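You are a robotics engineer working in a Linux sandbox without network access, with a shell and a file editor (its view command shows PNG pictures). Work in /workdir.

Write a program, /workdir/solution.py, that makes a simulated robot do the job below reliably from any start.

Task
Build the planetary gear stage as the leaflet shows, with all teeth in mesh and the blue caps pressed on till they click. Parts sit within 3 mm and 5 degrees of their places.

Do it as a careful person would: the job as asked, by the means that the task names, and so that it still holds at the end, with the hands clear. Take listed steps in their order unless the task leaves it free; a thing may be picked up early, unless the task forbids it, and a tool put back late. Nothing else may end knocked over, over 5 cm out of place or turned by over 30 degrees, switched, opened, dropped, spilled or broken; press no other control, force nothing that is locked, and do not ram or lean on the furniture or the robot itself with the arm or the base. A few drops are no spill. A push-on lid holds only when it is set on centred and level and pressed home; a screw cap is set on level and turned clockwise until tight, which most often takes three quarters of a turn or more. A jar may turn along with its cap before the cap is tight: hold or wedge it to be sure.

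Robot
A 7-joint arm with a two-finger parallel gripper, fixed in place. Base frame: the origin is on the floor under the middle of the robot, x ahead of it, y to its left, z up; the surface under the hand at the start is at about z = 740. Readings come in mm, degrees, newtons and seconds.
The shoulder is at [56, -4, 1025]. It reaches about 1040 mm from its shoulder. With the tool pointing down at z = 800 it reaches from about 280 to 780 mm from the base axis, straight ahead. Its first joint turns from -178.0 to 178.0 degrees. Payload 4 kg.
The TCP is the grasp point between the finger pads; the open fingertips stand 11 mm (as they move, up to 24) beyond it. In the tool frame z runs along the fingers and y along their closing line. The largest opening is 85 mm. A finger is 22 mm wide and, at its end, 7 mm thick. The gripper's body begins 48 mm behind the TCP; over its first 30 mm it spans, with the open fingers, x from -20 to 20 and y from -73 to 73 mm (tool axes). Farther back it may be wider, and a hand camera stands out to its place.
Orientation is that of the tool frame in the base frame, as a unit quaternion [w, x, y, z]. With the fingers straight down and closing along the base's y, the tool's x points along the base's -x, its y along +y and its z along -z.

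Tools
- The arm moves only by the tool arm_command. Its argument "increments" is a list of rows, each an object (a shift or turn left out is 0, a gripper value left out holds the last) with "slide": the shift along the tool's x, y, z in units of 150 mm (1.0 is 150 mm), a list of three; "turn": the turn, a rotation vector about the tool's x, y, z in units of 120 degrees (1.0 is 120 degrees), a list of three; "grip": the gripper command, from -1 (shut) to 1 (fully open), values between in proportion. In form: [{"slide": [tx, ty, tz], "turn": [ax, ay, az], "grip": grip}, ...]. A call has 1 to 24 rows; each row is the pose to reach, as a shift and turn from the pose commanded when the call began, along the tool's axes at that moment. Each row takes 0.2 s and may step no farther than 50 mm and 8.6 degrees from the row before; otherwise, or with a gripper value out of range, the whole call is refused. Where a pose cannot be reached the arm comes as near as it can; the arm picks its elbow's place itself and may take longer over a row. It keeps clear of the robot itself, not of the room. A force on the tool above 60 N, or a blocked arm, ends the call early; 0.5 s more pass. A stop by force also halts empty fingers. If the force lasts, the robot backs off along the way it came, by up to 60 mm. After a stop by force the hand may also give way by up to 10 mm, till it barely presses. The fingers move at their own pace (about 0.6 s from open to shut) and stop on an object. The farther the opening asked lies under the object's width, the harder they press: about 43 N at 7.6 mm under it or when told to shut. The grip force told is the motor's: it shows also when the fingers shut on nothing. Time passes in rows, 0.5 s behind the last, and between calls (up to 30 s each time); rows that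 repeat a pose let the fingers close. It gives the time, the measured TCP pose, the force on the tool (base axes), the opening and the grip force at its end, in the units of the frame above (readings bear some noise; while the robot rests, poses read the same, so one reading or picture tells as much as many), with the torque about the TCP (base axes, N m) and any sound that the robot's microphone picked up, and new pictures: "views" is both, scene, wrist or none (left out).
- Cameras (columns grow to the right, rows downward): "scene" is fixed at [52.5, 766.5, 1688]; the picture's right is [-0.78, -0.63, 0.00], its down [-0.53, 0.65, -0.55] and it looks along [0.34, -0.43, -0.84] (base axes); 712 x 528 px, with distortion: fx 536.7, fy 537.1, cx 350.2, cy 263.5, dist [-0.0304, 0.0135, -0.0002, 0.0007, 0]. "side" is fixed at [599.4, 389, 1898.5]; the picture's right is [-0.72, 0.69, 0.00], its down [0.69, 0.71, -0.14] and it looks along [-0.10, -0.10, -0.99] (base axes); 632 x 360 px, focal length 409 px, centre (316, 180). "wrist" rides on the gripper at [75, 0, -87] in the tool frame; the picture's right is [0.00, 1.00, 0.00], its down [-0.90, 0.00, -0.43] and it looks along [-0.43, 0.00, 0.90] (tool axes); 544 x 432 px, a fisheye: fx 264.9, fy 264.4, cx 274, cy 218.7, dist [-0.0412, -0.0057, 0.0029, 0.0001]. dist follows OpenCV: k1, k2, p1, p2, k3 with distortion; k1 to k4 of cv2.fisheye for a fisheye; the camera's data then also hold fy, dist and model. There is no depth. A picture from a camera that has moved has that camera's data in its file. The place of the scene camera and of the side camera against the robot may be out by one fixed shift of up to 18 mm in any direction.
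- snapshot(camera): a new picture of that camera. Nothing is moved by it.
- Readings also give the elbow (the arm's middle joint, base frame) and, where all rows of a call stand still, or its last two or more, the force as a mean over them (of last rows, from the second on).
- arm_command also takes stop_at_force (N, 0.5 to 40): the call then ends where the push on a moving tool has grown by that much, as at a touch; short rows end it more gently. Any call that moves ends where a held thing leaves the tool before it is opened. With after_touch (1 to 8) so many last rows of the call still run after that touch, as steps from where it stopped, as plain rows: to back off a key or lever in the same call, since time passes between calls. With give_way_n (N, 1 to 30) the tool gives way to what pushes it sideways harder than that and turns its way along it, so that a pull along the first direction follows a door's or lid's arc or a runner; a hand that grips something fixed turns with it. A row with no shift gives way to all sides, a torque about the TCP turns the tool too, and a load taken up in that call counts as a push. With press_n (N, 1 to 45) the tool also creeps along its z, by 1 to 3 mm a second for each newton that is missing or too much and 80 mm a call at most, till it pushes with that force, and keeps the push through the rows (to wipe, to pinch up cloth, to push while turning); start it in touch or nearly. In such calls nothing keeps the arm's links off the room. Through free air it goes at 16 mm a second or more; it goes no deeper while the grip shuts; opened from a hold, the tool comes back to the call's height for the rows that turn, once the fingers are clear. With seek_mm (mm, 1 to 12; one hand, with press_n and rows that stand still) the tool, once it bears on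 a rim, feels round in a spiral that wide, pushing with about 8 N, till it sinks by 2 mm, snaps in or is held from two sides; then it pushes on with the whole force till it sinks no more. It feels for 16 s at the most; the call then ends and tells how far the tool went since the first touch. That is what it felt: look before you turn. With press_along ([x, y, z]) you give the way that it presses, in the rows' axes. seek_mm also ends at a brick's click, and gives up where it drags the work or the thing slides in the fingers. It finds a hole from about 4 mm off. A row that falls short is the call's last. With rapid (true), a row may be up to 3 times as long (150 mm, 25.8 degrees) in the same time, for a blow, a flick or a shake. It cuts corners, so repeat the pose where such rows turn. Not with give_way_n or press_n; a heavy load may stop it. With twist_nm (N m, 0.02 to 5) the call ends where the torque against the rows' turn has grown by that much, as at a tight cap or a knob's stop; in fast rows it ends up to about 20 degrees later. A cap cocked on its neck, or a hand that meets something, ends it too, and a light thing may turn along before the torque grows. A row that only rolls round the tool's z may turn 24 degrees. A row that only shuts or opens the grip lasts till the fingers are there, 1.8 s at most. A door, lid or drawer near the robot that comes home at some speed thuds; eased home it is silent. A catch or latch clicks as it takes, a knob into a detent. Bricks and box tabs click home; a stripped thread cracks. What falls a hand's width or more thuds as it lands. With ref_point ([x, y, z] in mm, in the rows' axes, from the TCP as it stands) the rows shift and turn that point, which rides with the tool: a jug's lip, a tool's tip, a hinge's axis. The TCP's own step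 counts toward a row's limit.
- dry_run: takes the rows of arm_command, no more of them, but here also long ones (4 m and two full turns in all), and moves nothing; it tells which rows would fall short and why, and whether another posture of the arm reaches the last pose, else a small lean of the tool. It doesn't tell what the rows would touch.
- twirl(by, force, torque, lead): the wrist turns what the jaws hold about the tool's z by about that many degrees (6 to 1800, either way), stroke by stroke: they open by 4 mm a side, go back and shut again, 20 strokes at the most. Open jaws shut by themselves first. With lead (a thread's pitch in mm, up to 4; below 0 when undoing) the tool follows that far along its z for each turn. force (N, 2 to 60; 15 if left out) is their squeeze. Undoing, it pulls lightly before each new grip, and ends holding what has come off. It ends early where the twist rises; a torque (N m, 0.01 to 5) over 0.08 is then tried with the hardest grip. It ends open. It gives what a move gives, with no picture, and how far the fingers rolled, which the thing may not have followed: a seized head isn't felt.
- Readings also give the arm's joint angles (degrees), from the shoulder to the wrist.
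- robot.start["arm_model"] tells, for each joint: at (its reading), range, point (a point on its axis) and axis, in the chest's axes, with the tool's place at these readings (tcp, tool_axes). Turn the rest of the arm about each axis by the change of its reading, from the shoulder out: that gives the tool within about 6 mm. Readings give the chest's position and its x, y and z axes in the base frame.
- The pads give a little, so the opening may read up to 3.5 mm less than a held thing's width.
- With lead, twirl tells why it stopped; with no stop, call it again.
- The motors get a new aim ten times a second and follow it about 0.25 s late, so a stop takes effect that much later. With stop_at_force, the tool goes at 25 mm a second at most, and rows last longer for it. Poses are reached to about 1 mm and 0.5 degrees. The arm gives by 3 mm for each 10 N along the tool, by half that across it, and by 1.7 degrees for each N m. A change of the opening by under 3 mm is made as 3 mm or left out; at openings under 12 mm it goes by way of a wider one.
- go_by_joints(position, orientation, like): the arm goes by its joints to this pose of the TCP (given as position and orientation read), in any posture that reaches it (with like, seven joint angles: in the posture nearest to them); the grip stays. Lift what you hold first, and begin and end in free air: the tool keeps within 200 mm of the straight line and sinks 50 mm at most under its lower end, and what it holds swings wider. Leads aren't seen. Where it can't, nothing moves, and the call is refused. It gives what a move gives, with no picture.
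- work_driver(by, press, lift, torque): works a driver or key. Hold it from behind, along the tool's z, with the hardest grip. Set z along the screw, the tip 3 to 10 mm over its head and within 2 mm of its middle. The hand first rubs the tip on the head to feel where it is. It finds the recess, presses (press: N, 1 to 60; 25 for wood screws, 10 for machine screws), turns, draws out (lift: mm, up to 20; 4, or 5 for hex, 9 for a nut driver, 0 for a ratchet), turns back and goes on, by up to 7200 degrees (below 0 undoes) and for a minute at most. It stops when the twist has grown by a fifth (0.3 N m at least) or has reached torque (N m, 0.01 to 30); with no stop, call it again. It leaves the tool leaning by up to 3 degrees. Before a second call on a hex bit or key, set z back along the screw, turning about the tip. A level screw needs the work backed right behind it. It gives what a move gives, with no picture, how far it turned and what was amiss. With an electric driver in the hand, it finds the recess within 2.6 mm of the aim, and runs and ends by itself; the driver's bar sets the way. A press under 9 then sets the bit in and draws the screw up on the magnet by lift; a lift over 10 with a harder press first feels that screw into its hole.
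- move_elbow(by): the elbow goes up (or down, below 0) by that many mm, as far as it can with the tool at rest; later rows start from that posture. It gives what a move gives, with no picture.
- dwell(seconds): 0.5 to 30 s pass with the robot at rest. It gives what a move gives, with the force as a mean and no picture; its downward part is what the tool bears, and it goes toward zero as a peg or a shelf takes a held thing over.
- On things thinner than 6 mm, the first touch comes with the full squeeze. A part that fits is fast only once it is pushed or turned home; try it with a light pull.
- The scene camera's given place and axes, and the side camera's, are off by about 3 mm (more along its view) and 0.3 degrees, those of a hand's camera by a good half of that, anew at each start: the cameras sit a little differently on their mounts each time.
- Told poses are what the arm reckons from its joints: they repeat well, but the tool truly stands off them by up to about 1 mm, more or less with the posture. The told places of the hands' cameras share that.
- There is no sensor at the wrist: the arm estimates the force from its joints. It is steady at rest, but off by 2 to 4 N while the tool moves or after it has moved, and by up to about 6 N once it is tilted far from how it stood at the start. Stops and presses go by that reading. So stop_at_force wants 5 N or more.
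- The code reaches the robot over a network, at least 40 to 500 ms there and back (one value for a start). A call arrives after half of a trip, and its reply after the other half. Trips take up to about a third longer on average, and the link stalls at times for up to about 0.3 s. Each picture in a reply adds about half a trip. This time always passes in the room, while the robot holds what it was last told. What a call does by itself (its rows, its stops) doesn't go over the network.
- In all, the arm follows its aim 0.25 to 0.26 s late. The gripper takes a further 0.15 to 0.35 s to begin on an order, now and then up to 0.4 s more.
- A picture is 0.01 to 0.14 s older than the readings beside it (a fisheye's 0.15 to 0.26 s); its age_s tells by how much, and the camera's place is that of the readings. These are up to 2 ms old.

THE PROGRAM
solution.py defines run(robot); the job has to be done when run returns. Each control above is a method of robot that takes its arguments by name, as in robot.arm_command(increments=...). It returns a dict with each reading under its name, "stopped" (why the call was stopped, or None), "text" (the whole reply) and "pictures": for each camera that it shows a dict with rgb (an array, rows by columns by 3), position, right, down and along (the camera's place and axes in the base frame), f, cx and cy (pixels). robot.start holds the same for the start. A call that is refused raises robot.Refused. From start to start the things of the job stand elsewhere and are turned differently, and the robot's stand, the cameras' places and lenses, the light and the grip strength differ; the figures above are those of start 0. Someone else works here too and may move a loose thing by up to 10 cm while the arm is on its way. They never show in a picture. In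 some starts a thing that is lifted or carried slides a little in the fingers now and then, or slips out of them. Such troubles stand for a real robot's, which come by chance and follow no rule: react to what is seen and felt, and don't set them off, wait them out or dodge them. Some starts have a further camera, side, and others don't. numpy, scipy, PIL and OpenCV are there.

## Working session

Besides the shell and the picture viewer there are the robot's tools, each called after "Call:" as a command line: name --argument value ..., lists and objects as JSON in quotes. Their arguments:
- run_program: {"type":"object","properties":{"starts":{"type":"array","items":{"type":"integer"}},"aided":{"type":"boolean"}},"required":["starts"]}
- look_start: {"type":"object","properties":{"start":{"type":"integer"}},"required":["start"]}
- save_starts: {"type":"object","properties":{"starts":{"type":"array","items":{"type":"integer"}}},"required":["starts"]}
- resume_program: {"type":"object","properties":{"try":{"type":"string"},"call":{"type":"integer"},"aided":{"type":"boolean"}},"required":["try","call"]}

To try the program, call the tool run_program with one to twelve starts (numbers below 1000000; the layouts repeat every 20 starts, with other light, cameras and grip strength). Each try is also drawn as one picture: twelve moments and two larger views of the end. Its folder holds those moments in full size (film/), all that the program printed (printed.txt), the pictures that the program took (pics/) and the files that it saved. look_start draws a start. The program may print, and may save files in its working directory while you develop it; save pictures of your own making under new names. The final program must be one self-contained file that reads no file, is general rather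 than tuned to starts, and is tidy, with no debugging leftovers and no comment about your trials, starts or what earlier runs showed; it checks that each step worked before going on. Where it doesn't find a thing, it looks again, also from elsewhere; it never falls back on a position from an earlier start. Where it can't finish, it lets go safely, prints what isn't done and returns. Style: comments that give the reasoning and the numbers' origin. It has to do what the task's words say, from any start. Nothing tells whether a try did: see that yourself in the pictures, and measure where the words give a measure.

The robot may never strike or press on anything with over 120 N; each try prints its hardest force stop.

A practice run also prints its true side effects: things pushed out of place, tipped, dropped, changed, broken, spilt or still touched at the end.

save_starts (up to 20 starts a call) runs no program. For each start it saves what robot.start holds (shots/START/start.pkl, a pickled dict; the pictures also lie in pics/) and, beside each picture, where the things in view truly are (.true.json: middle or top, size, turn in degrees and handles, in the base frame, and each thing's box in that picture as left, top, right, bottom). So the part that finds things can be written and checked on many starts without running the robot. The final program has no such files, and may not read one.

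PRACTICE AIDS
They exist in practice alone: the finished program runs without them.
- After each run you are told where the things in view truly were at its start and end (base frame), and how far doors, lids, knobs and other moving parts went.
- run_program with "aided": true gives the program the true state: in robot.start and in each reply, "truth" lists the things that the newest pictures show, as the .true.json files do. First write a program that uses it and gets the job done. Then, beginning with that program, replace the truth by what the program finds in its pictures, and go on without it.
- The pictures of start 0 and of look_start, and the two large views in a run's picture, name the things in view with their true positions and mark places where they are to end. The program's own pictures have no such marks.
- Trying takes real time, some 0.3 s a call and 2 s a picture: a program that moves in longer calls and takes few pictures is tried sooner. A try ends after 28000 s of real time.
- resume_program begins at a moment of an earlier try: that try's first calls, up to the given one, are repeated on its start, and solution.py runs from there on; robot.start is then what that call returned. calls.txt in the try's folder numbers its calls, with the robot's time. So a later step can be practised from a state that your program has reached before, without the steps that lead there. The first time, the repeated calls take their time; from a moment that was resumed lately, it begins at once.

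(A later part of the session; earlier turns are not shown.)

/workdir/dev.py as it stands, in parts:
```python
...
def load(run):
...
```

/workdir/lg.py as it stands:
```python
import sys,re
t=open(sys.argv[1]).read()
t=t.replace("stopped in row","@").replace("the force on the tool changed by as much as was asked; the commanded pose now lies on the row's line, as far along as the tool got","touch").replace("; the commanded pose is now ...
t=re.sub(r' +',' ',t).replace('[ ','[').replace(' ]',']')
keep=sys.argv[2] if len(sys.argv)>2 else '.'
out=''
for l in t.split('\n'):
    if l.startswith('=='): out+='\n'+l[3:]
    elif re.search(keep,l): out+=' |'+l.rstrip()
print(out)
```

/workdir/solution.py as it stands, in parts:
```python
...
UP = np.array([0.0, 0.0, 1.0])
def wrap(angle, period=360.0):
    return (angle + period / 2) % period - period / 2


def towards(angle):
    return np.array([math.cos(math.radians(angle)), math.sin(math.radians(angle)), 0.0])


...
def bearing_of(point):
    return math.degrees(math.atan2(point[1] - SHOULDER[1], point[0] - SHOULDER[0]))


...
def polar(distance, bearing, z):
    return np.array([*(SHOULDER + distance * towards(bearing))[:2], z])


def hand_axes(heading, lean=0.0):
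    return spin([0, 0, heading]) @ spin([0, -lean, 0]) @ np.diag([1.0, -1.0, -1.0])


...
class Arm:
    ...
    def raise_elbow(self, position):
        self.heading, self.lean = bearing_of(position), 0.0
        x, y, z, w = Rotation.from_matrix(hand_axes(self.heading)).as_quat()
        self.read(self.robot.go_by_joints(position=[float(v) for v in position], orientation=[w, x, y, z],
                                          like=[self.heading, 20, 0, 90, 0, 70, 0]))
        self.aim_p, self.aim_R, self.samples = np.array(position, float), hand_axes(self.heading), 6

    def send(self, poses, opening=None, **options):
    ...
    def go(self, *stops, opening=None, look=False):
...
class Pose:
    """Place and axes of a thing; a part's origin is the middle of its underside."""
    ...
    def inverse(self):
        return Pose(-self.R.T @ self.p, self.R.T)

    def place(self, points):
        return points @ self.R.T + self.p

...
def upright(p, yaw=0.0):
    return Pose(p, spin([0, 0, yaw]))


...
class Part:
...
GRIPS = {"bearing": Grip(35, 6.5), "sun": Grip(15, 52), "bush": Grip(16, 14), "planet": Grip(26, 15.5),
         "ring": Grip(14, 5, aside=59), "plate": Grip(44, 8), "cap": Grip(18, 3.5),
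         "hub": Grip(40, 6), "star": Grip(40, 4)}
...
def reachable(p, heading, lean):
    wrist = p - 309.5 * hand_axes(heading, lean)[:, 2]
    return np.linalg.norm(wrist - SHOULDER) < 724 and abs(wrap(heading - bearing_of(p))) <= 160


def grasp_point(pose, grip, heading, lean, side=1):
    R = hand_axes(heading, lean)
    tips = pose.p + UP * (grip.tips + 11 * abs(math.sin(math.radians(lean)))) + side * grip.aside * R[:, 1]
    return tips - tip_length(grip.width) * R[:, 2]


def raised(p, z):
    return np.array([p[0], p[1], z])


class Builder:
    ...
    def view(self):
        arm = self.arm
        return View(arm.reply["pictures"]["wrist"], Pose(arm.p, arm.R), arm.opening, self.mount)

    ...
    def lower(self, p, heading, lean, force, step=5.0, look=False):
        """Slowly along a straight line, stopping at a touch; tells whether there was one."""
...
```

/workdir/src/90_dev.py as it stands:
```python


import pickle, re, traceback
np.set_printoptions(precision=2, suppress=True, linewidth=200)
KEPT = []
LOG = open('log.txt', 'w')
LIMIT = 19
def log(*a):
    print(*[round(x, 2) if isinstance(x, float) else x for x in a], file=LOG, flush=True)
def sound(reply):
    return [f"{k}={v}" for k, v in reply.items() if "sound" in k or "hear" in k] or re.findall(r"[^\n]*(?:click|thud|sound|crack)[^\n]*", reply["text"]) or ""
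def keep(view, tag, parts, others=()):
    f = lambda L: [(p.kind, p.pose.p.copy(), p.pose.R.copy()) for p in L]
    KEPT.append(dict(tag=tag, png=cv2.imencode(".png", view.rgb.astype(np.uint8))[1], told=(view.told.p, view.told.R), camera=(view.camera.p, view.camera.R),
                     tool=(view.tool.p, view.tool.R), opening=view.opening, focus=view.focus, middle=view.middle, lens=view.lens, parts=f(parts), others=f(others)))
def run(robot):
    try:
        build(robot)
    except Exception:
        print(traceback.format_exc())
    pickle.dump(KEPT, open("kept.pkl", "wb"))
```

View /workdir/v/a.png

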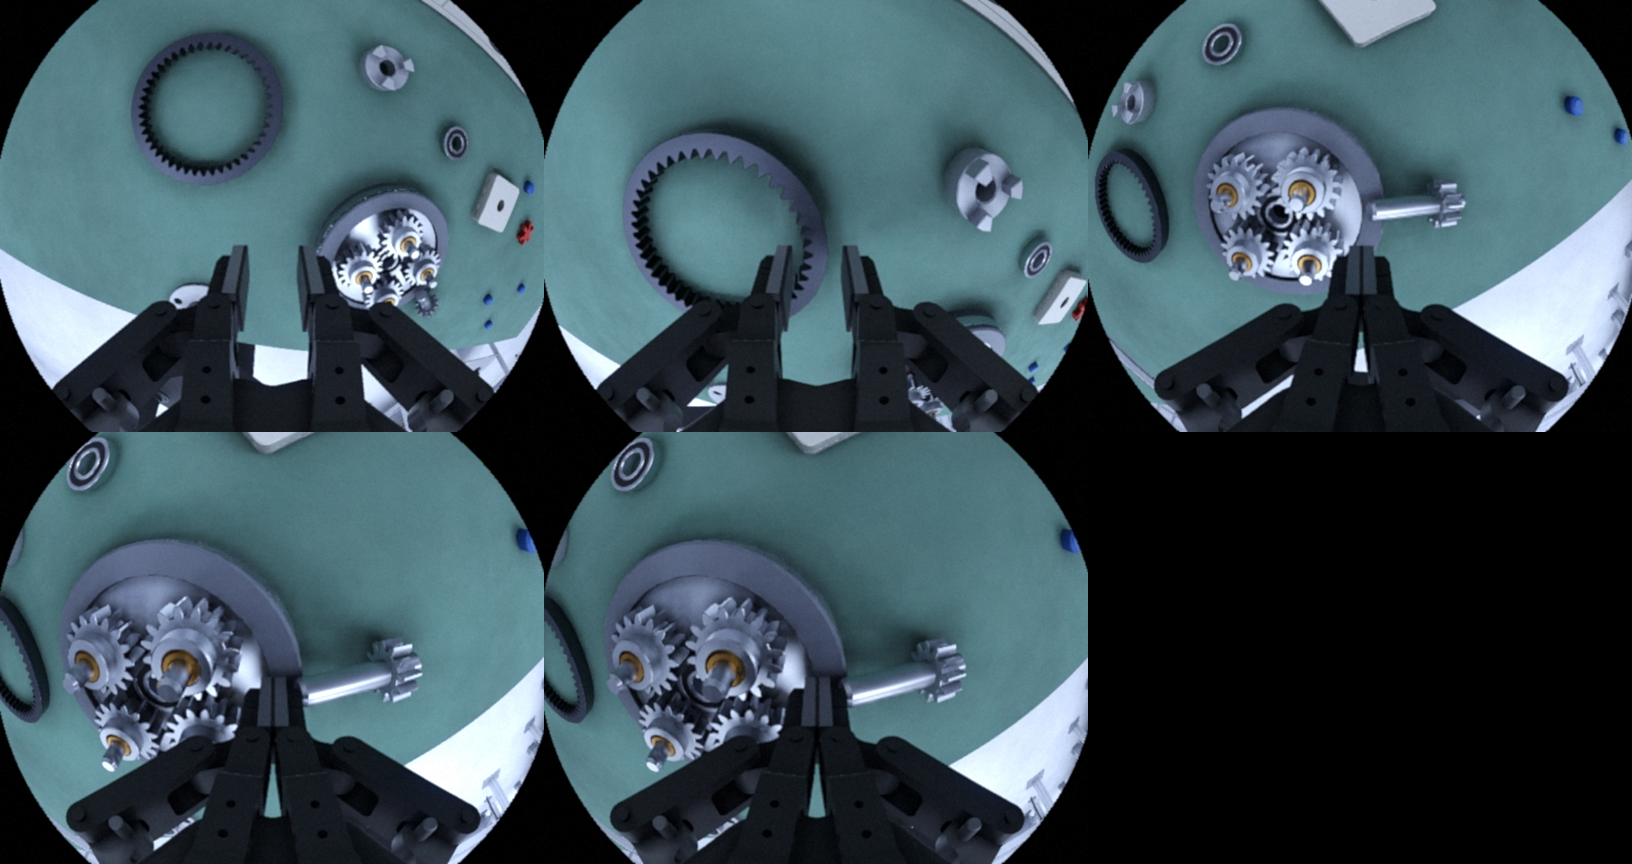

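```bash
cd /workdir && for s in 4 8 16 17 14; do echo "--- $s"; python3 lg.py runs/010_start$s/log.txt 'free|held|SEEK|press|MOVED|TRAVEL' | sed -e 's/\[-\?[0-9. -]*\] \[.heard/[heard/' | cut -c1-260; done | head -120
```

```text
--- 4

bearing 92.8 | free [0.28 0.39 -0.1] [-0.16 -0.18 -0.04] | held [0.26 0.36 -0.] 0.0 0.84 0.82 | press [-0.55 -0.04 -0.52] [-6.9 -4. 18.7]
sun 120.8 | free [-0.14 0.23 -1.76] [0.29 -0.33 -0.41] | held [-0.96 0.44 -0.07] 0.7 0.91 0.88 | free [0.17 0.55 -1.71] [0.35 -0.95 0.17] | held [-0.21 0.84 0.] 0.4 0.72 0.75 | press [0.51 0.48 0.2] [-5. -4.4 18.7]
bush 0 169.6 | free [2.31 0.68 -0.88] [0.35 1.6 0.01] | held [0.79 0.87 -0.01] -0.0 0.86 0.79 | press [0.16 0.29 -0.02] [-2. -1.6 19.6]
bush 1 199.1 | free [1.3 0.08 -0.93] [-0.67 1.37 0.01] | held [-0.2 -0.31 -0.] -0.0 0.85 0.83 | press [0.46 0.5 -0.11] [-4.1 -4.8 18.6]
bush 2 227.6 | free [2.82 -1.07 -0.94] [0.01 0.77 0.01] | held [1.76 -1.07 -0.] -0.0 0.91 0.93 | press [0.1 0.62 -0.03] [-3.3 -1.8 21.]
bush 3 259.1 | free [3.13 0.05 -0.02] [1.62 1.37 -0.] | held [2.43 0.92 -0.] -0.0 0.67 0.78 | press [0.05 -0.05 0.17] [-5.2 -2.8 19.6]
planet 0 294.1 | free [2.04 1.54 -1.14] [-0.42 0.62 0.1] | held [0.99 1.35 0.01] -0.2 0.54 0.61 | press [0.3 0.33 -0.04] [-3.2 -3.3 18.]
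planet 1 326.9 | free [0.61 0.24 -0.73] [-1.3 0.74 -1.26] | held [-0.21 -0.25 0.] 0.7 0.62 0.67 | press [0.33 0.42 -0.77] [-4.2 -3.7 19.]
planet 2 357.4 | free [2.47 -1.57 -0.61] [0.66 0.51 0.25] | held [1.85 -1.34 -0.] -0.1 0.72 0.71 | press [0.43 0.78 -0.17] [-3.4 -4.8 18.2]
planet 3 387.8 | free [3.79 0.5 -0.94] [0.95 0.74 1.12] | held [2.86 0.83 -0.] -0.9 0.51 0.63 | press [0.02 -0.01 -0.17] [-3.3 -3. 17.8]
ring 424.5 | free [-0.42 1.02 1.73] [-1.51 -0.37 -0.41] | held [-0.23 1.65 0.01] -1.0 0.47 0.26 | press [0.98 0.81 -0.21] [-5. -2.9 15.4]
plate 458.2 | free [-0.17 0.71 -0.19] [-0.28 -0.3 0.04] | held [-0.25 0.73 -0.] -0.1 0.79 0.74 | press [0.56 0.13 -1.23] [-5.1 -4.3 18.5]
cap 0 489.9 | free [0.62 1.81 1.01] [-1.62 -1.26 0.01] | held [1.37 1.63 0.] -0.0 0.35 0.56 | press [-0.18 1.07 -2.86] [heard=snap']
cap 1 520.0 | free [0.49 -0.64 -0.39] [1.17 -1.29 -0.03] | held [0.36 -0.43 0.] 0.0 0.27 0.55 | press [0.89 -0.12 -3.52] [heard=snap']
cap 2 548.8 | free [0.7 -1.61 -0.47] [2.25 -1.28 -0.] | held [0.6 -1.22 -0.] -0.0 0.37 0.58 | press [1.74 0.44 -3.8] [heard=snap']
cap 3 579.4 | free [-0.79 0.65 0.49] [-0.45 -1.35 -0.12] | held [-0.23 0.59 -0.05] 0.0 0.52 0.72 | free [1.79 0.88 -0.02] [-0.95 -1.08 0.02] | held [1.89 0.68 0.01] -0.0 0.35 0.50 | SEEK [0.82 1.69 -0.83] @ 6: it sank and bears again, or is held from two sides
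bearing 637.3 | free [-0.36 0.43 0.75] [-0.08 -0.65 -0.05] | held [0.26 0.41 0.] 0.0 0.98 0.95 | press [-0.03 0.66 -1.02] [-5. -3.9 19.6]
hub 667.2 | free [-0.57 1.27 0.41] [-0.94 -0.78 -1.65] | held [-0.01 0.89 -0.] 0.5 0.71 0.66 | free [0.19 1.16 -0.53] [-0.53 -0.59 1.81] | held [0.12 0.9 -0.] -2.1 0.47 0.52 | press [0.51 0.48 -1.23] [-4.9 -0.7 18.6]
star 717.8 | free [0.51 0.82 -0.22] [-0.58 -0.72 0.23] | held [0.48 0.71 0.03] -0.5 0.84 0.85 | free [0.85 -0.8 -1.4] [-0.47 0.13 0.19] | held [-0.31 -0.84 0.01] -0.2 0.77 0.79 | press [0.16 0.25 -1.32] [-5.2 -2.8 19.7]
--- 8

bearing 88.3 | free [-0.13 -0.84 -0.5] [0.06 -0.29 -0.09] | held [-0.44 -0.83 -0.] 0.1 0.95 0.90 | press [-0.06 0.39 0.21] [-5.5 -5.8 20.4]
sun 115.7 | free [0.27 -1.04 -2.62] [0.44 -1.29 0.07] | held [-0.58 -0.68 -0.] 0.5 0.67 0.64 | press [1.17 0.66 -0.04] [-5.4 -3.9 18.2]
bush 0 139.6 | free [0.86 0.17 -0.34] [-0.22 0.56 -0.] | held [0.28 0.04 -0.] -0.0 0.85 0.85 | press [0.86 0.57 -2.08] [-4.7 -5.3 17.6]
bush 1 168.3 | free [0.61 -0.94 -0.82] [0.43 0.37 0.1] | held [-0.2 -0.68 -0.04] -0.0 0.74 0.85 | free [0.88 1.22 -1.46] [-0.62 0.56 0.04] | held [-0.57 0.87 -0.01] -0.0 0.89 0.86 | press [-0. -0.12 -2.89] [-4. -5. 17.8]
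bush 2 217.0 | free [-0.73 -0.29 -1.2] [-0.34 0.19 0.02] | held [-1.77 -0.42 -0.] -0.0 0.92 0.87 | press [0.25 0.54 -2.15] [-4.3 -3. 17.3]
bush 3 249.4 | free [0.09 -0.76 0.3] [-0.1 -0.25 -0.03] | held [0.36 -0.82 0.1] 0.0 0.25 0.42 | free [-0.27 -1.3 -0.79] [0.37 0.34 -0.04] | held [-1.06 -1.1 -0.] 0.0 0.84 0.85 | press [0.24 0.16 -1.57] [-5.7 -4. 18.4]
planet 0 297.9 | free [1.66 -0.04 -1.46] [-0.02 0.07 -0.63] | held [0.62 -0.03 -0.] 0.8 0.71 0.69 | press [0.77 0.82 -1.03] [-5.6 -3.5 18.2]
planet 1 325.3 | free [0.12 1.52 -1.84] [-0.59 0.06 -0.1] | held [-1.11 1.25 0.] -0.1 0.72 0.71 | press [0.24 0.36 -0.92] [-4.7 -5.1 18.6]
planet 2 352.4 | free [-1.12 -0.07 -0.38] [-0.49 -0.65 0.59] | held [-1.1 -0.25 0.] -0.8 0.78 0.79 | press [-0.1 0.38 -1.03] [-4.2 -4.1 18.3]
planet 3 386.6 | free [-0.21 -0.96 -0.84] [-0.1 -0.18 0.63] | held [-0.69 -1. -0.] -0.7 0.71 0.70 | press [0.25 0.33 -1.31] [-5.2 -4.3 18.]
ring 418.5 | free [0.85 -0.45 1.21] [-1.39 0.9 1.63] | held [0.64 -0.81 -0.] -2.4 0.43 0.36 | press [-0.51 -0.29 -0.53] [-6.9 -6. 14.4]
plate 449.2 | free [-0.2 -0.65 -0.49] [0.18 -0.35 -0.04] | held [-0.31 -0.63 -0.] 0.1 0.82 0.71 | press [0.62 -0.13 -2.09] [-3.4 -5.9 17.4]
cap 0 481.1 | free [-0. -0.88 -1.36] [-1.18 -0.03 -0.09] | held [-1.03 -1.11 -0.07] 0.0 0.49 0.59 | free [0.5 0.25 -1.63] [-0.64 -1. -0.01] | held [-0.7 0.07 0.] 0.0 0.30 0.47 | press [-0.26 -0.38 -3.03] [heard=snap']
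cap 1 527.6 | free [-0.37 0.88 -1.51] [-0.27 -0.65 0.01] | held [-1.39 0.96 -0.] -0.0 0.26 0.47 | press [-1.16 -0.66 -3.86] [-9.3 -10.5 30.8]
cap 2 555.7 | free [-1.95 -0.44 0.14] [0.09 1.16 0.01] | held [-1.96 -0.45 -0.01] -0.0 0.37 0.68 | SEEK [-0.8 -2.19 -1.97] @ 6: it sank and bears again, or is held from two sides ['heard=snap'] | press [-0.8 -1.69 -2.97] [-9.2 -7.2 32.]
cap 3 591.3 | free [-0.44 -0.77 -1.21] [-0.57 -1.1 0.01] | held [-1.14 -1. -0.] -0.0 0.30 0.46 | press [0.07 -1.65 -3.3] [heard=snap']
bearing 620.3 | free [-0.09 -0.78 -0.65] [0.13 -0.67 -0.11] | held [-0.36 -0.76 0.] 0.1 1.00 0.95 | press [-0.12 0.23 0.54] [-6.9 -5.6 19.6]
hub 647.7 | free [-0.58 0.33 -0.68] [-1.09 0.37 -0.09] | held [-1.21 -0.24 -0.] -0.4 0.63 0.49 | press [-0.22 0.11 -1.69] [-5.1 -5.4 19.4]
star 675.4 | free [0.4 -0.88 -0.11] [0.71 -0.18 0.31] | held [0.31 -0.72 0.06] -0.0 0.89 0.81 | free [0.36 -0.5 -0.16] [0.29 0.48 -0.53] | held [0.16 -0.43 0.] 0.6 0.87 0.82 | press [1.06 0.81 -2.38] [-4.2 -4.6 18.2]
--- 16

bearing 86.8 | free [-0.71 -1.21 0.34] [-0.5 -0.12 -0.06] | held [-0.47 -1.31 -0.] 0.0 0.92 0.85 | press [0.38 0.29 0.35] [-7.1 -1.5 21.1]
sun 114.3 | free [-0.26 -0.65 -1.19] [-0.64 -0.75 0.38] | held [-0.44 -1.17 0.] -1.0 0.73 0.76 | press [0.6 0.34 0.68] [-4.5 0.5 18.1]
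bush 0 138.5 | free [0.42 -0.44 -0.16] [-1. 1.23 -0.12] | held [-0.38 -0.97 -0.] 0.1 0.91 0.89 | press [0.35 -0.09 0.2] [-6.7 -0.9 20.8]
bush 1 164.8 | free [1.49 -0.67 -0.45] [-0.59 1.42 -0.03] | held [0.38 -0.98 -0.01] 0.0 0.82 0.84 | press [0.01 0.39 -0.26] [-8.2 1.9 18.9]
bush 2 192.7 | free [1.28 0.31 -1.46] [0.27 0.4 -0.02] | held [-0.01 0.45 0.] 0.0 0.97 0.82 | press [0.33 0.41 -0.4] [-4.8 -1.4 20.3]
bush 3 223.7 | free [0.15 0.4 0.01] [-0.27 1.03 0.1] | held [-0.34 0.26 -0.] -0.1 0.81 0.86 | press [-0.33 -0.2 0.51] [-4.7 1. 19.6]
planet 0 256.0 | free [0.99 -0.29 -0.89] [-1.42 0.74 -0.99] | held [0.1 -0.83 -0.] 0.3 0.61 0.74 | SEEK [-0.22 -0.29 0.5] @ 6: it sank and bears again, or is held from two sides | press [-0.12 -0.19 0.4] [-6.4 0.2 18.9]
planet 1 295.8 | free [1.04 -0.62 -1.23] [-0.72 0.4 -0.44] | held [0.05 -0.84 0.] 0.3 0.64 0.76 | press [0.8 -0.03 -0.11] [-3.7 -1.8 18.4]
planet 2 327.1 | free [0.59 0.7 -1.03] [-0.49 -0.26 -0.58] | held [-0.1 0.51 -0.] 0.3 0.80 0.75 | press [0. -0.21 -0.33] [-4.3 0. 19.4]
planet 3 357.6 | free [-0.06 0.96 -1.03] [-0.34 1.02 -0.15] | held [-1.12 0.84 -0.] -0.0 0.63 0.73 | press [0.4 0.71 -0.59] [-7.1 -1.4 20.]
ring 393.0 | free [2.16 3.36 0.62] [1.34 2.45 -2.87] | held [1.4 3.42 -0.01] 3.2 0.28 0.24 | SEEK [-1.56 -1.3 -0.95] @ 6: it sank and bears again, or is held from two sides | press [-1.36 -1.2 -0.95] [-6.2 0.1 16.6]
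plate 428.2 | free [-0.34 -0.83 -0.27] [-0.3 -0.36 -0.09] | held [-0.42 -0.8 0.] 0.2 0.80 0.71 | press [0.2 0.26 -0.48] [-4. -2. 18.9]
cap 0 458.0 | free [0.18 -1.18 -1.15] [0.05 -0.4 0.02] | held [-0.52 -1.17 -0.06] -0.0 0.50 0.66 | free [-0.67 -0.8 -0.5] [-1.6 -0.25 0.] | held [-0.95 -1.15 0.] 0.0 0.37 0.63 | press [0.38 -1.04 -0.84] [heard=snap']
cap 1 504.1 | free [1.21 -0.74 -1.74] [0.01 -0.67 0.] | held [0.19 -0.72 -0.] -0.0 0.27 0.50 | press [-0.26 -1.32 -1.59] [heard=snap']
cap 2 532.4 | free [0.22 -1.45 -0.7] [0.78 0.03 0.17] | held [-0.22 -1.27 -0.05] 0.0 0.53 0.75 | free [0.26 1.01 -0.26] [-1.67 -1.48 -0.01] | held [0.28 0.63 -0.] 0.0 0.43 0.65 | press [-0.54 -0.71 -0.55] [heard=snap']
cap 3 583.3 | free [0.26 -1.51 -0.14] [0.13 0.32 0.04] | held [0.1 -1.47 0.01] -0.0 0.53 0.82 | free [-1.55 0.51 0.98] [0.33 0.19 -0.] | held [-0.97 0.55 0.] 0.0 0.25 0.38 | press [0.34 -1.26 -0.74] [heard=snap']
bearing 635.4 | free [-0.75 -1.19 -0.14] [-0.53 -0.33 -0.03] | held [-0.78 -1.27 0.] 0.1 1.00 0.96 | press [-0.03 0.43 -1.51] [-4.1 -1. 20.8]
hub 663.4 | free [1.2 -0.79 -0.91] [-0.84 0.62 0.77] | held [0.28 -1.03 -0.] -1.2 0.56 0.51 | press [0.58 0.05 -1.83] [-4.9 -0.7 19.]
star 691.1 | free [0.2 -1.44 -0.62] [0.92 -1.56 0.39] | held [0.1 -1.23 0.04] 0.1 0.91 0.85 | free [-0.33 -1.31 0.09] [0.51 -0.12 -0.02] | held [-0.25 -1.21 0.] 0.1 0.81 0.79 | press [0.66 0.51 -1.83] [-3.3 -0.2 18.4]
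--- 17

bearing 84.8 | free [-0.42 0.38 0.39] [-0.25 -0.42 -0.07] | held [-0.07 0.33 -0.] 0.0 0.75 0.80 | press [0.45 0.37 -0.78] [-4.9 -4.9 19.1]
sun 109.9 | free [-0.99 -0.03 -0.55] [0.84 -0.74 0.27] | held [-0.69 0.8 -0.] 0.9 0.62 0.63 | press [0.3 0.79 0.17] [-3.3 -2.3 19.7]
bush 0 132.4 | free [0.3 1.03 -1.] [0.25 0.08 -0.02] | held [-0.54 1.15 -0.] 0.0 0.85 0.86 | press [-0. -0.21 -1.62] [-5.3 -5. 18.9]
bush 1 156.9 | free [0.33 0.64 -0.1] [0.4 -0.83 0.02] | held [0.6 0.85 0.2] 0.1 0.63 0.70 | free [0.27 -0.32 -1.01] [0.4 0.62 0.01] | held [-0.86 -0.09 0.] -0.0 0.93 0.88 | press [0.7 0.28 -1.08] [-4. -4.8 19.]
bush 2 202.8 | free [1.05 -1.08 -0.89] [-0.15 0.24 -0.] | held [0.23 -1.12 -0.] 0.0 0.72 0.83 | press [-0.04 -0.17 -0.09] [-3. -4.6 19.6]
bush 3 235.6 | free [2.02 0.28 -1.21] [0.05 0.43 -0.03] | held [0.85 0.31 0.] 0.0 0.95 0.87 | press [0.63 0.22 -0.77] [-4.9 -3.3 19.1]
planet 0 263.9 | free [1.55 0.93 -0.7] [0.24 0.4 -0.05] | held [0.89 1.03 -0.01] 0.1 0.62 0.73 | press [0.92 1. 0.16] [-6.5 -3.7 18.5]
planet 1 290.1 | free [1.45 -0.2 -0.84] [-0.71 0.43 -0.55] | held [0.7 -0.48 -0.] 0.2 0.73 0.75 | press [0.47 0.5 0.05] [-4.8 -4.4 18.2]
planet 2 315.8 | free [2.49 -1.01 -2.3] [0.41 -0.22 0.55] | held [1.12 -0.71 0.] -0.1 0.55 0.58 | press [0.14 0.63 -1.77] [-1.8 -3.4 17.1]
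planet 3 345.8 | free [0.46 -0.12 -0.64] [-0.51 -0.5 -0.18] | held [0.1 -0.27 0.01] -0.1 0.91 0.88 | free [2.33 0.38 -1.27] [0.19 0.02 0.38] | held [1.43 0.46 0.] -0.6 0.74 0.73 | SEEK [-0.33 0.55 -0.22] @ 6: it sank and bears again, or is held from two sides 
ring 401.6 | free [1.45 0.07 2.22] [-2. 0.82 1.69] | held [1.33 -0.45 0.] -2.6 0.29 0.29 | SEEK [0.16 -2.77 -0.52] | press [-0.14 -2.87 -0.62] [-2.6 -1.9 14.]
plate 447.6 | free [0.1 0.35 0.27] [0.15 -0.64 0.14] | held [0.22 0.33 0.02] -0.2 0.91 0.85 | free [-0.22 -0.1 0.14] [-0.09 -0.4 0.22] | held [-0.12 -0.1 0.] -0.2 0.81 0.76 | press [0.15 0.79 -1.83] [-5.5 -2.7 18.9]
cap 0 495.7 | free [-0.06 0.81 -1.06] [-0.33 0.21 -0.] | held [-0.89 0.72 0.] -0.0 0.34 0.61 | press [0.66 1.92 -3.83] [heard=snap']
cap 1 519.7 | free [0.06 0.87 -0.82] [1.29 0.03 0.1] | held [-0.53 1.09 -0.03] -0.0 0.44 0.66 | free [-0.47 -0.7 -0.86] [0.66 -0.21 -0.01] | held [-1.12 -0.52 0.] 0.0 0.36 0.61 | press [-0.32 1.47 -4.33] [heard=snap']
cap 2 563.8 | free [0.06 -0.7 0.26] [0.88 -1.57 -0.01] | held [0.39 -0.6 -0.] -0.0 0.33 0.49 | press [0.94 1.44 -3.93] [heard=snap']
cap 3 594.1 | free [0.07 0.34 -1.06] [0.61 -1.57 -0.05] | held [-0.47 0.42 -0.] 0.0 0.43 0.68 | press [0.34 0.99 -4.61] [heard=snap']
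bearing 622.5 | free [-1.17 0.36 0.64] [0.16 -0.96 0.08] | held [-0.52 0.37 -0.] -0.1 0.92 0.91 | press [0.08 0.28 -1.08] [-3.9 -4.2 19.6]
hub 648.1 | free [-0.67 -0.41 -0.23] [0.86 -0.43 1.26] | held [-0.65 -0.07 -0.] -1.2 0.52 0.61 | press [0.31 0.23 -1.75] [-5.1 -4.7 18.7]
star 675.1 | free [-0.35 0.89 -0.7] [-0.8 -0.4 0.16] | held [-0.88 0.75 -0.] -0.2 0.78 0.80 | press [0.55 0.55 -1.16] [-4.8 -4.6 19.1]
--- 14

bearing 87.2
```

```bash
cd /workdir && python3 -c "
import json
t=json.load(open('shots/11/pics/000_scene.true.json'))
print(type(t), len(t)); 
for x in (t if isinstance(t,list) else t['things'])[:40]: print(x)
" | cut -c1-220; ls; ls shots/11
```

```text
<class 'dict'> 2
{'name': 'planet carrier', 'centre': [488.0, 307.0, 773.0], 'size': [150.0, 150.0, 66.0], 'yaw': 147.0, 'tilt': 0, 'foot_top_z': [740.0, 806.0], 'box': [327, 221, 419, 298]}
{'name': 'sealed bearing', 'centre': [433.0, 178.0, 745.0], 'size': [35.0, 35.0, 11.0], 'yaw': -8.0, 'tilt': 0, 'foot_top_z': [740.0, 751.0], 'box': [446, 268, 468, 288]}
{'name': 'sealed bearing', 'centre': [609.0, 378.0, 745.0], 'size': [35.0, 35.0, 11.0], 'yaw': 67.0, 'tilt': 0, 'foot_top_z': [740.0, 751.0], 'box': [311, 211, 330, 228]}
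{'name': 'sun gear', 'centre': [527.0, 109.0, 778.0], 'size': [34.0, 34.0, 75.0], 'yaw': -5.0, 'tilt': 0, 'foot_top_z': [740.0, 815.0], 'box': [472, 201, 493, 240]}
{'name': 'bronze planet bush', 'centre': [595.0, 191.0, 755.0], 'size': [22.0, 22.0, 31.0], 'yaw': -49.0, 'tilt': 0, 'foot_top_z': [740.0, 771.0], 'box': [420, 200, 432, 220]}
{'name': 'planet gear', 'centre': [251.0, 493.0, 752.0], 'size': [44.0, 44.0, 24.0], 'yaw': 114.0, 'tilt': 0, 'foot_top_z': [740.0, 764.0], 'box': [253, 382, 286, 415]}
{'name': 'bronze planet bush', 'centre': [840.0, 64.0, 755.0], 'size': [22.0, 22.0, 31.0], 'yaw': -14.0, 'tilt': 0, 'foot_top_z': [740.0, 771.0], 'box': [453, 117, 464, 135]}
{'name': 'planet gear', 'centre': [333.0, 429.0, 752.0], 'size': [44.0, 44.0, 24.0], 'yaw': -15.0, 'tilt': 0, 'foot_top_z': [740.0, 764.0], 'box': [294, 331, 325, 360]}
{'name': 'bronze planet bush', 'centre': [381.0, 234.0, 755.0], 'size': [22.0, 22.0, 31.0], 'yaw': 43.0, 'tilt': 0, 'foot_top_z': [740.0, 771.0], 'box': [423, 292, 437, 314]}
{'name': 'planet gear', 'centre': [319.0, 597.0, 752.0], 'size': [44.0, 44.0, 24.0], 'yaw': 174.0, 'tilt': 0, 'foot_top_z': [740.0, 764.0], 'box': [177, 352, 210, 382]}
{'name': 'bronze planet bush', 'centre': [749.0, 81.0, 755.0], 'size': [22.0, 22.0, 31.0], 'yaw': -82.0, 'tilt': 0, 'foot_top_z': [740.0, 771.0], 'box': [457, 144, 468, 162]}
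{'name': 'planet gear', 'centre': [218.0, 707.0, 752.0], 'size': [44.0, 44.0, 24.0], 'yaw': -172.0, 'tilt': 0, 'foot_top_z': [740.0, 764.0], 'box': [91, 421, 127, 457]}
{'name': 'ring gear', 'centre': [414.0, 518.0, 748.0], 'size': [132.0, 131.0, 16.0], 'yaw': -44.0, 'tilt': 0, 'foot_top_z': [740.0, 756.0], 'box': [202, 276, 289, 348]}
{'name': 'carrier plate', 'centre': [269.0, 334.0, 749.0], 'size': [92.0, 92.0, 18.0], 'yaw': -151.0, 'tilt': 0, 'foot_top_z': [740.0, 758.0], 'box': [348, 348, 412, 403]}
{'name': 'coupling hub', 'centre': [564.0, 473.0, 754.0], 'size': [40.0, 40.0, 29.0], 'yaw': -134.0, 'tilt': 0, 'foot_top_z': [740.0, 769.0], 'box': [255, 225, 281, 252]}
{'name': 'red coupling star', 'centre': [727.0, 180.0, 746.0], 'size': [37.0, 40.0, 13.0], 'yaw': 24.0, 'tilt': 0, 'foot_top_z': [740.0, 753.0], 'box': [406, 158, 426, 177]}
G.pkl
arm0.py
close.pkl
data
dev.py
e1.py
e2.py
e3.py
e4.py
ev.py
geo.py
lg.py
meas.py
n1.py
n2.py
n3.py
n4.py
n5.py
n6.py
n7.py
n8.py
n9.py
o1.py
o2.py
o3.py
p.py
pics
pr
runs
sheet.py
shots
solution.py
src
start0
t1.py
v
pics
start.pkl
```

```bash
cd /workdir && mkdir -p probes && cat > probes/carry.py <<'E'

NAMES={'planet carrier':'carrier','sealed bearing':'bearing','sun gear':'sun','bronze planet bush':'bush','planet gear':'planet','ring gear':'ring','carrier plate':'plate','coupling hub':'hub','red coupling star':'star','blue pin cap':'cap'}
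def things(reply):
    t = reply.get("truth") or []
    return t["things"] if isinstance(t, dict) else t
def build(robot):
    b = Builder(robot); arm = b.arm
    T = [t for t in things(robot.start) if t["name"] in NAMES]
    car = np.array([t for t in T if t["name"] == "planet carrier"][0]["centre"])
    arm.raise_elbow(polar(420, bearing_of(arm.p), 1000))
    order = ["bearing", "sun", "bush", "planet", "ring", "plate", "cap", "hub", "star"]
    T = sorted([t for t in T if NAMES[t["name"]] in order], key=lambda t: order.index(NAMES[t["name"]]))
    n = 0
    for t in T:
        kind = NAMES[t["name"]]; grip = GRIPS[kind]
        pose = upright([*t["centre"][:2], 740])
        h = bearing_of(pose.p)
        if kind == "star": h = h + wrap(t["yaw"] + 30 + 90 - h, 60)
        p = grasp_point(pose, grip, h, 0)
        if not reachable(p + UP * 118, h, 0): continue
        up = raised(p, p[2] + 118)
        arm.go((raised(arm.aim_p, max(arm.aim_p[2], 890)), arm.heading, 0), (up, h, 0), (p + UP * 35, h, 0), opening=min(85, grip.width + 16))
        if b.lower(p, h, 0, 8, step=9): log("blocked", kind); continue
        arm.send([(arm.aim_p, arm.aim_R)], 0)
        if abs(arm.opening + 1 - grip.width) > 4: log("missed", kind, arm.opening); continue
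        t0, w0 = arm.reply["clock"], arm.opening; n += 1
        over = raised(p + (car - pose.p), up[2])
        if not reachable(over, h, 0): over = polar(640, bearing_of(over), over[2])
        lost = False
        for name, stop in (("rise", (up, h, 0)), ("travel", (over, bearing_of(over), 0)), ("hover", (over - UP * 30, bearing_of(over), 0)), ("back", (up, h, 0)), ("down", (p + UP, h, 0))):
            r = arm.go(stop)
            if r["stopped"] or abs(arm.opening - w0) > 1 or r.get("heard"):
                log("EVENT", n, kind, name, f"dt {r['clock'] - t0:.1f} w {w0} {arm.opening} up {arm.p[2] - p[2]:.0f} far {np.linalg.norm((arm.p - p)[:2]):.0f} tocar {np.linalg.norm((arm.p - over)[:2]):.0f}", r["stopped"], r.get("heard"))
                if arm.opening < w0 - 5:
                    lost = True; at = Pose(arm.p, arm.R).place((Pose(p, hand_axes(h)).inverse() @ pose).p)
                    arm.go((raised(at - 75 * towards(arm.heading), 900), arm.heading, 0), opening=85, look=True)
                    keep(b.view(), "drop", [Part(kind, upright(raised(at, 740)))])
                    for u in things(arm.reply):
                        if u["name"] == t["name"] and np.linalg.norm(np.array(u["centre"][:2]) - at[:2]) < 150:
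                            log("   FELL", np.array(u["centre"]) - [at[0], at[1], 740], "tilt", u["tilt"])
                    break
        if not lost:
            arm.send([(arm.aim_p, arm.aim_R)], min(85, grip.width + 16))
    log("EVENT done", n, arm.reply["clock"])
E
cat src/[0-5]*.py probes/carry.py src/90_dev.py > solution.py; python3 -c "
import pickle; s=pickle.load(open('shots/11/start.pkl','rb')); print(s.keys())"
```

```text
dict_keys(['stopped', 'text', 'clock', 'position', 'orientation', 'force', 'wrist_torque', 'gripper_width', 'gripper_force', 'joint angles', 'elbow', 'chest position', 'chest axes', 'pictures', 'arm_model'])
```

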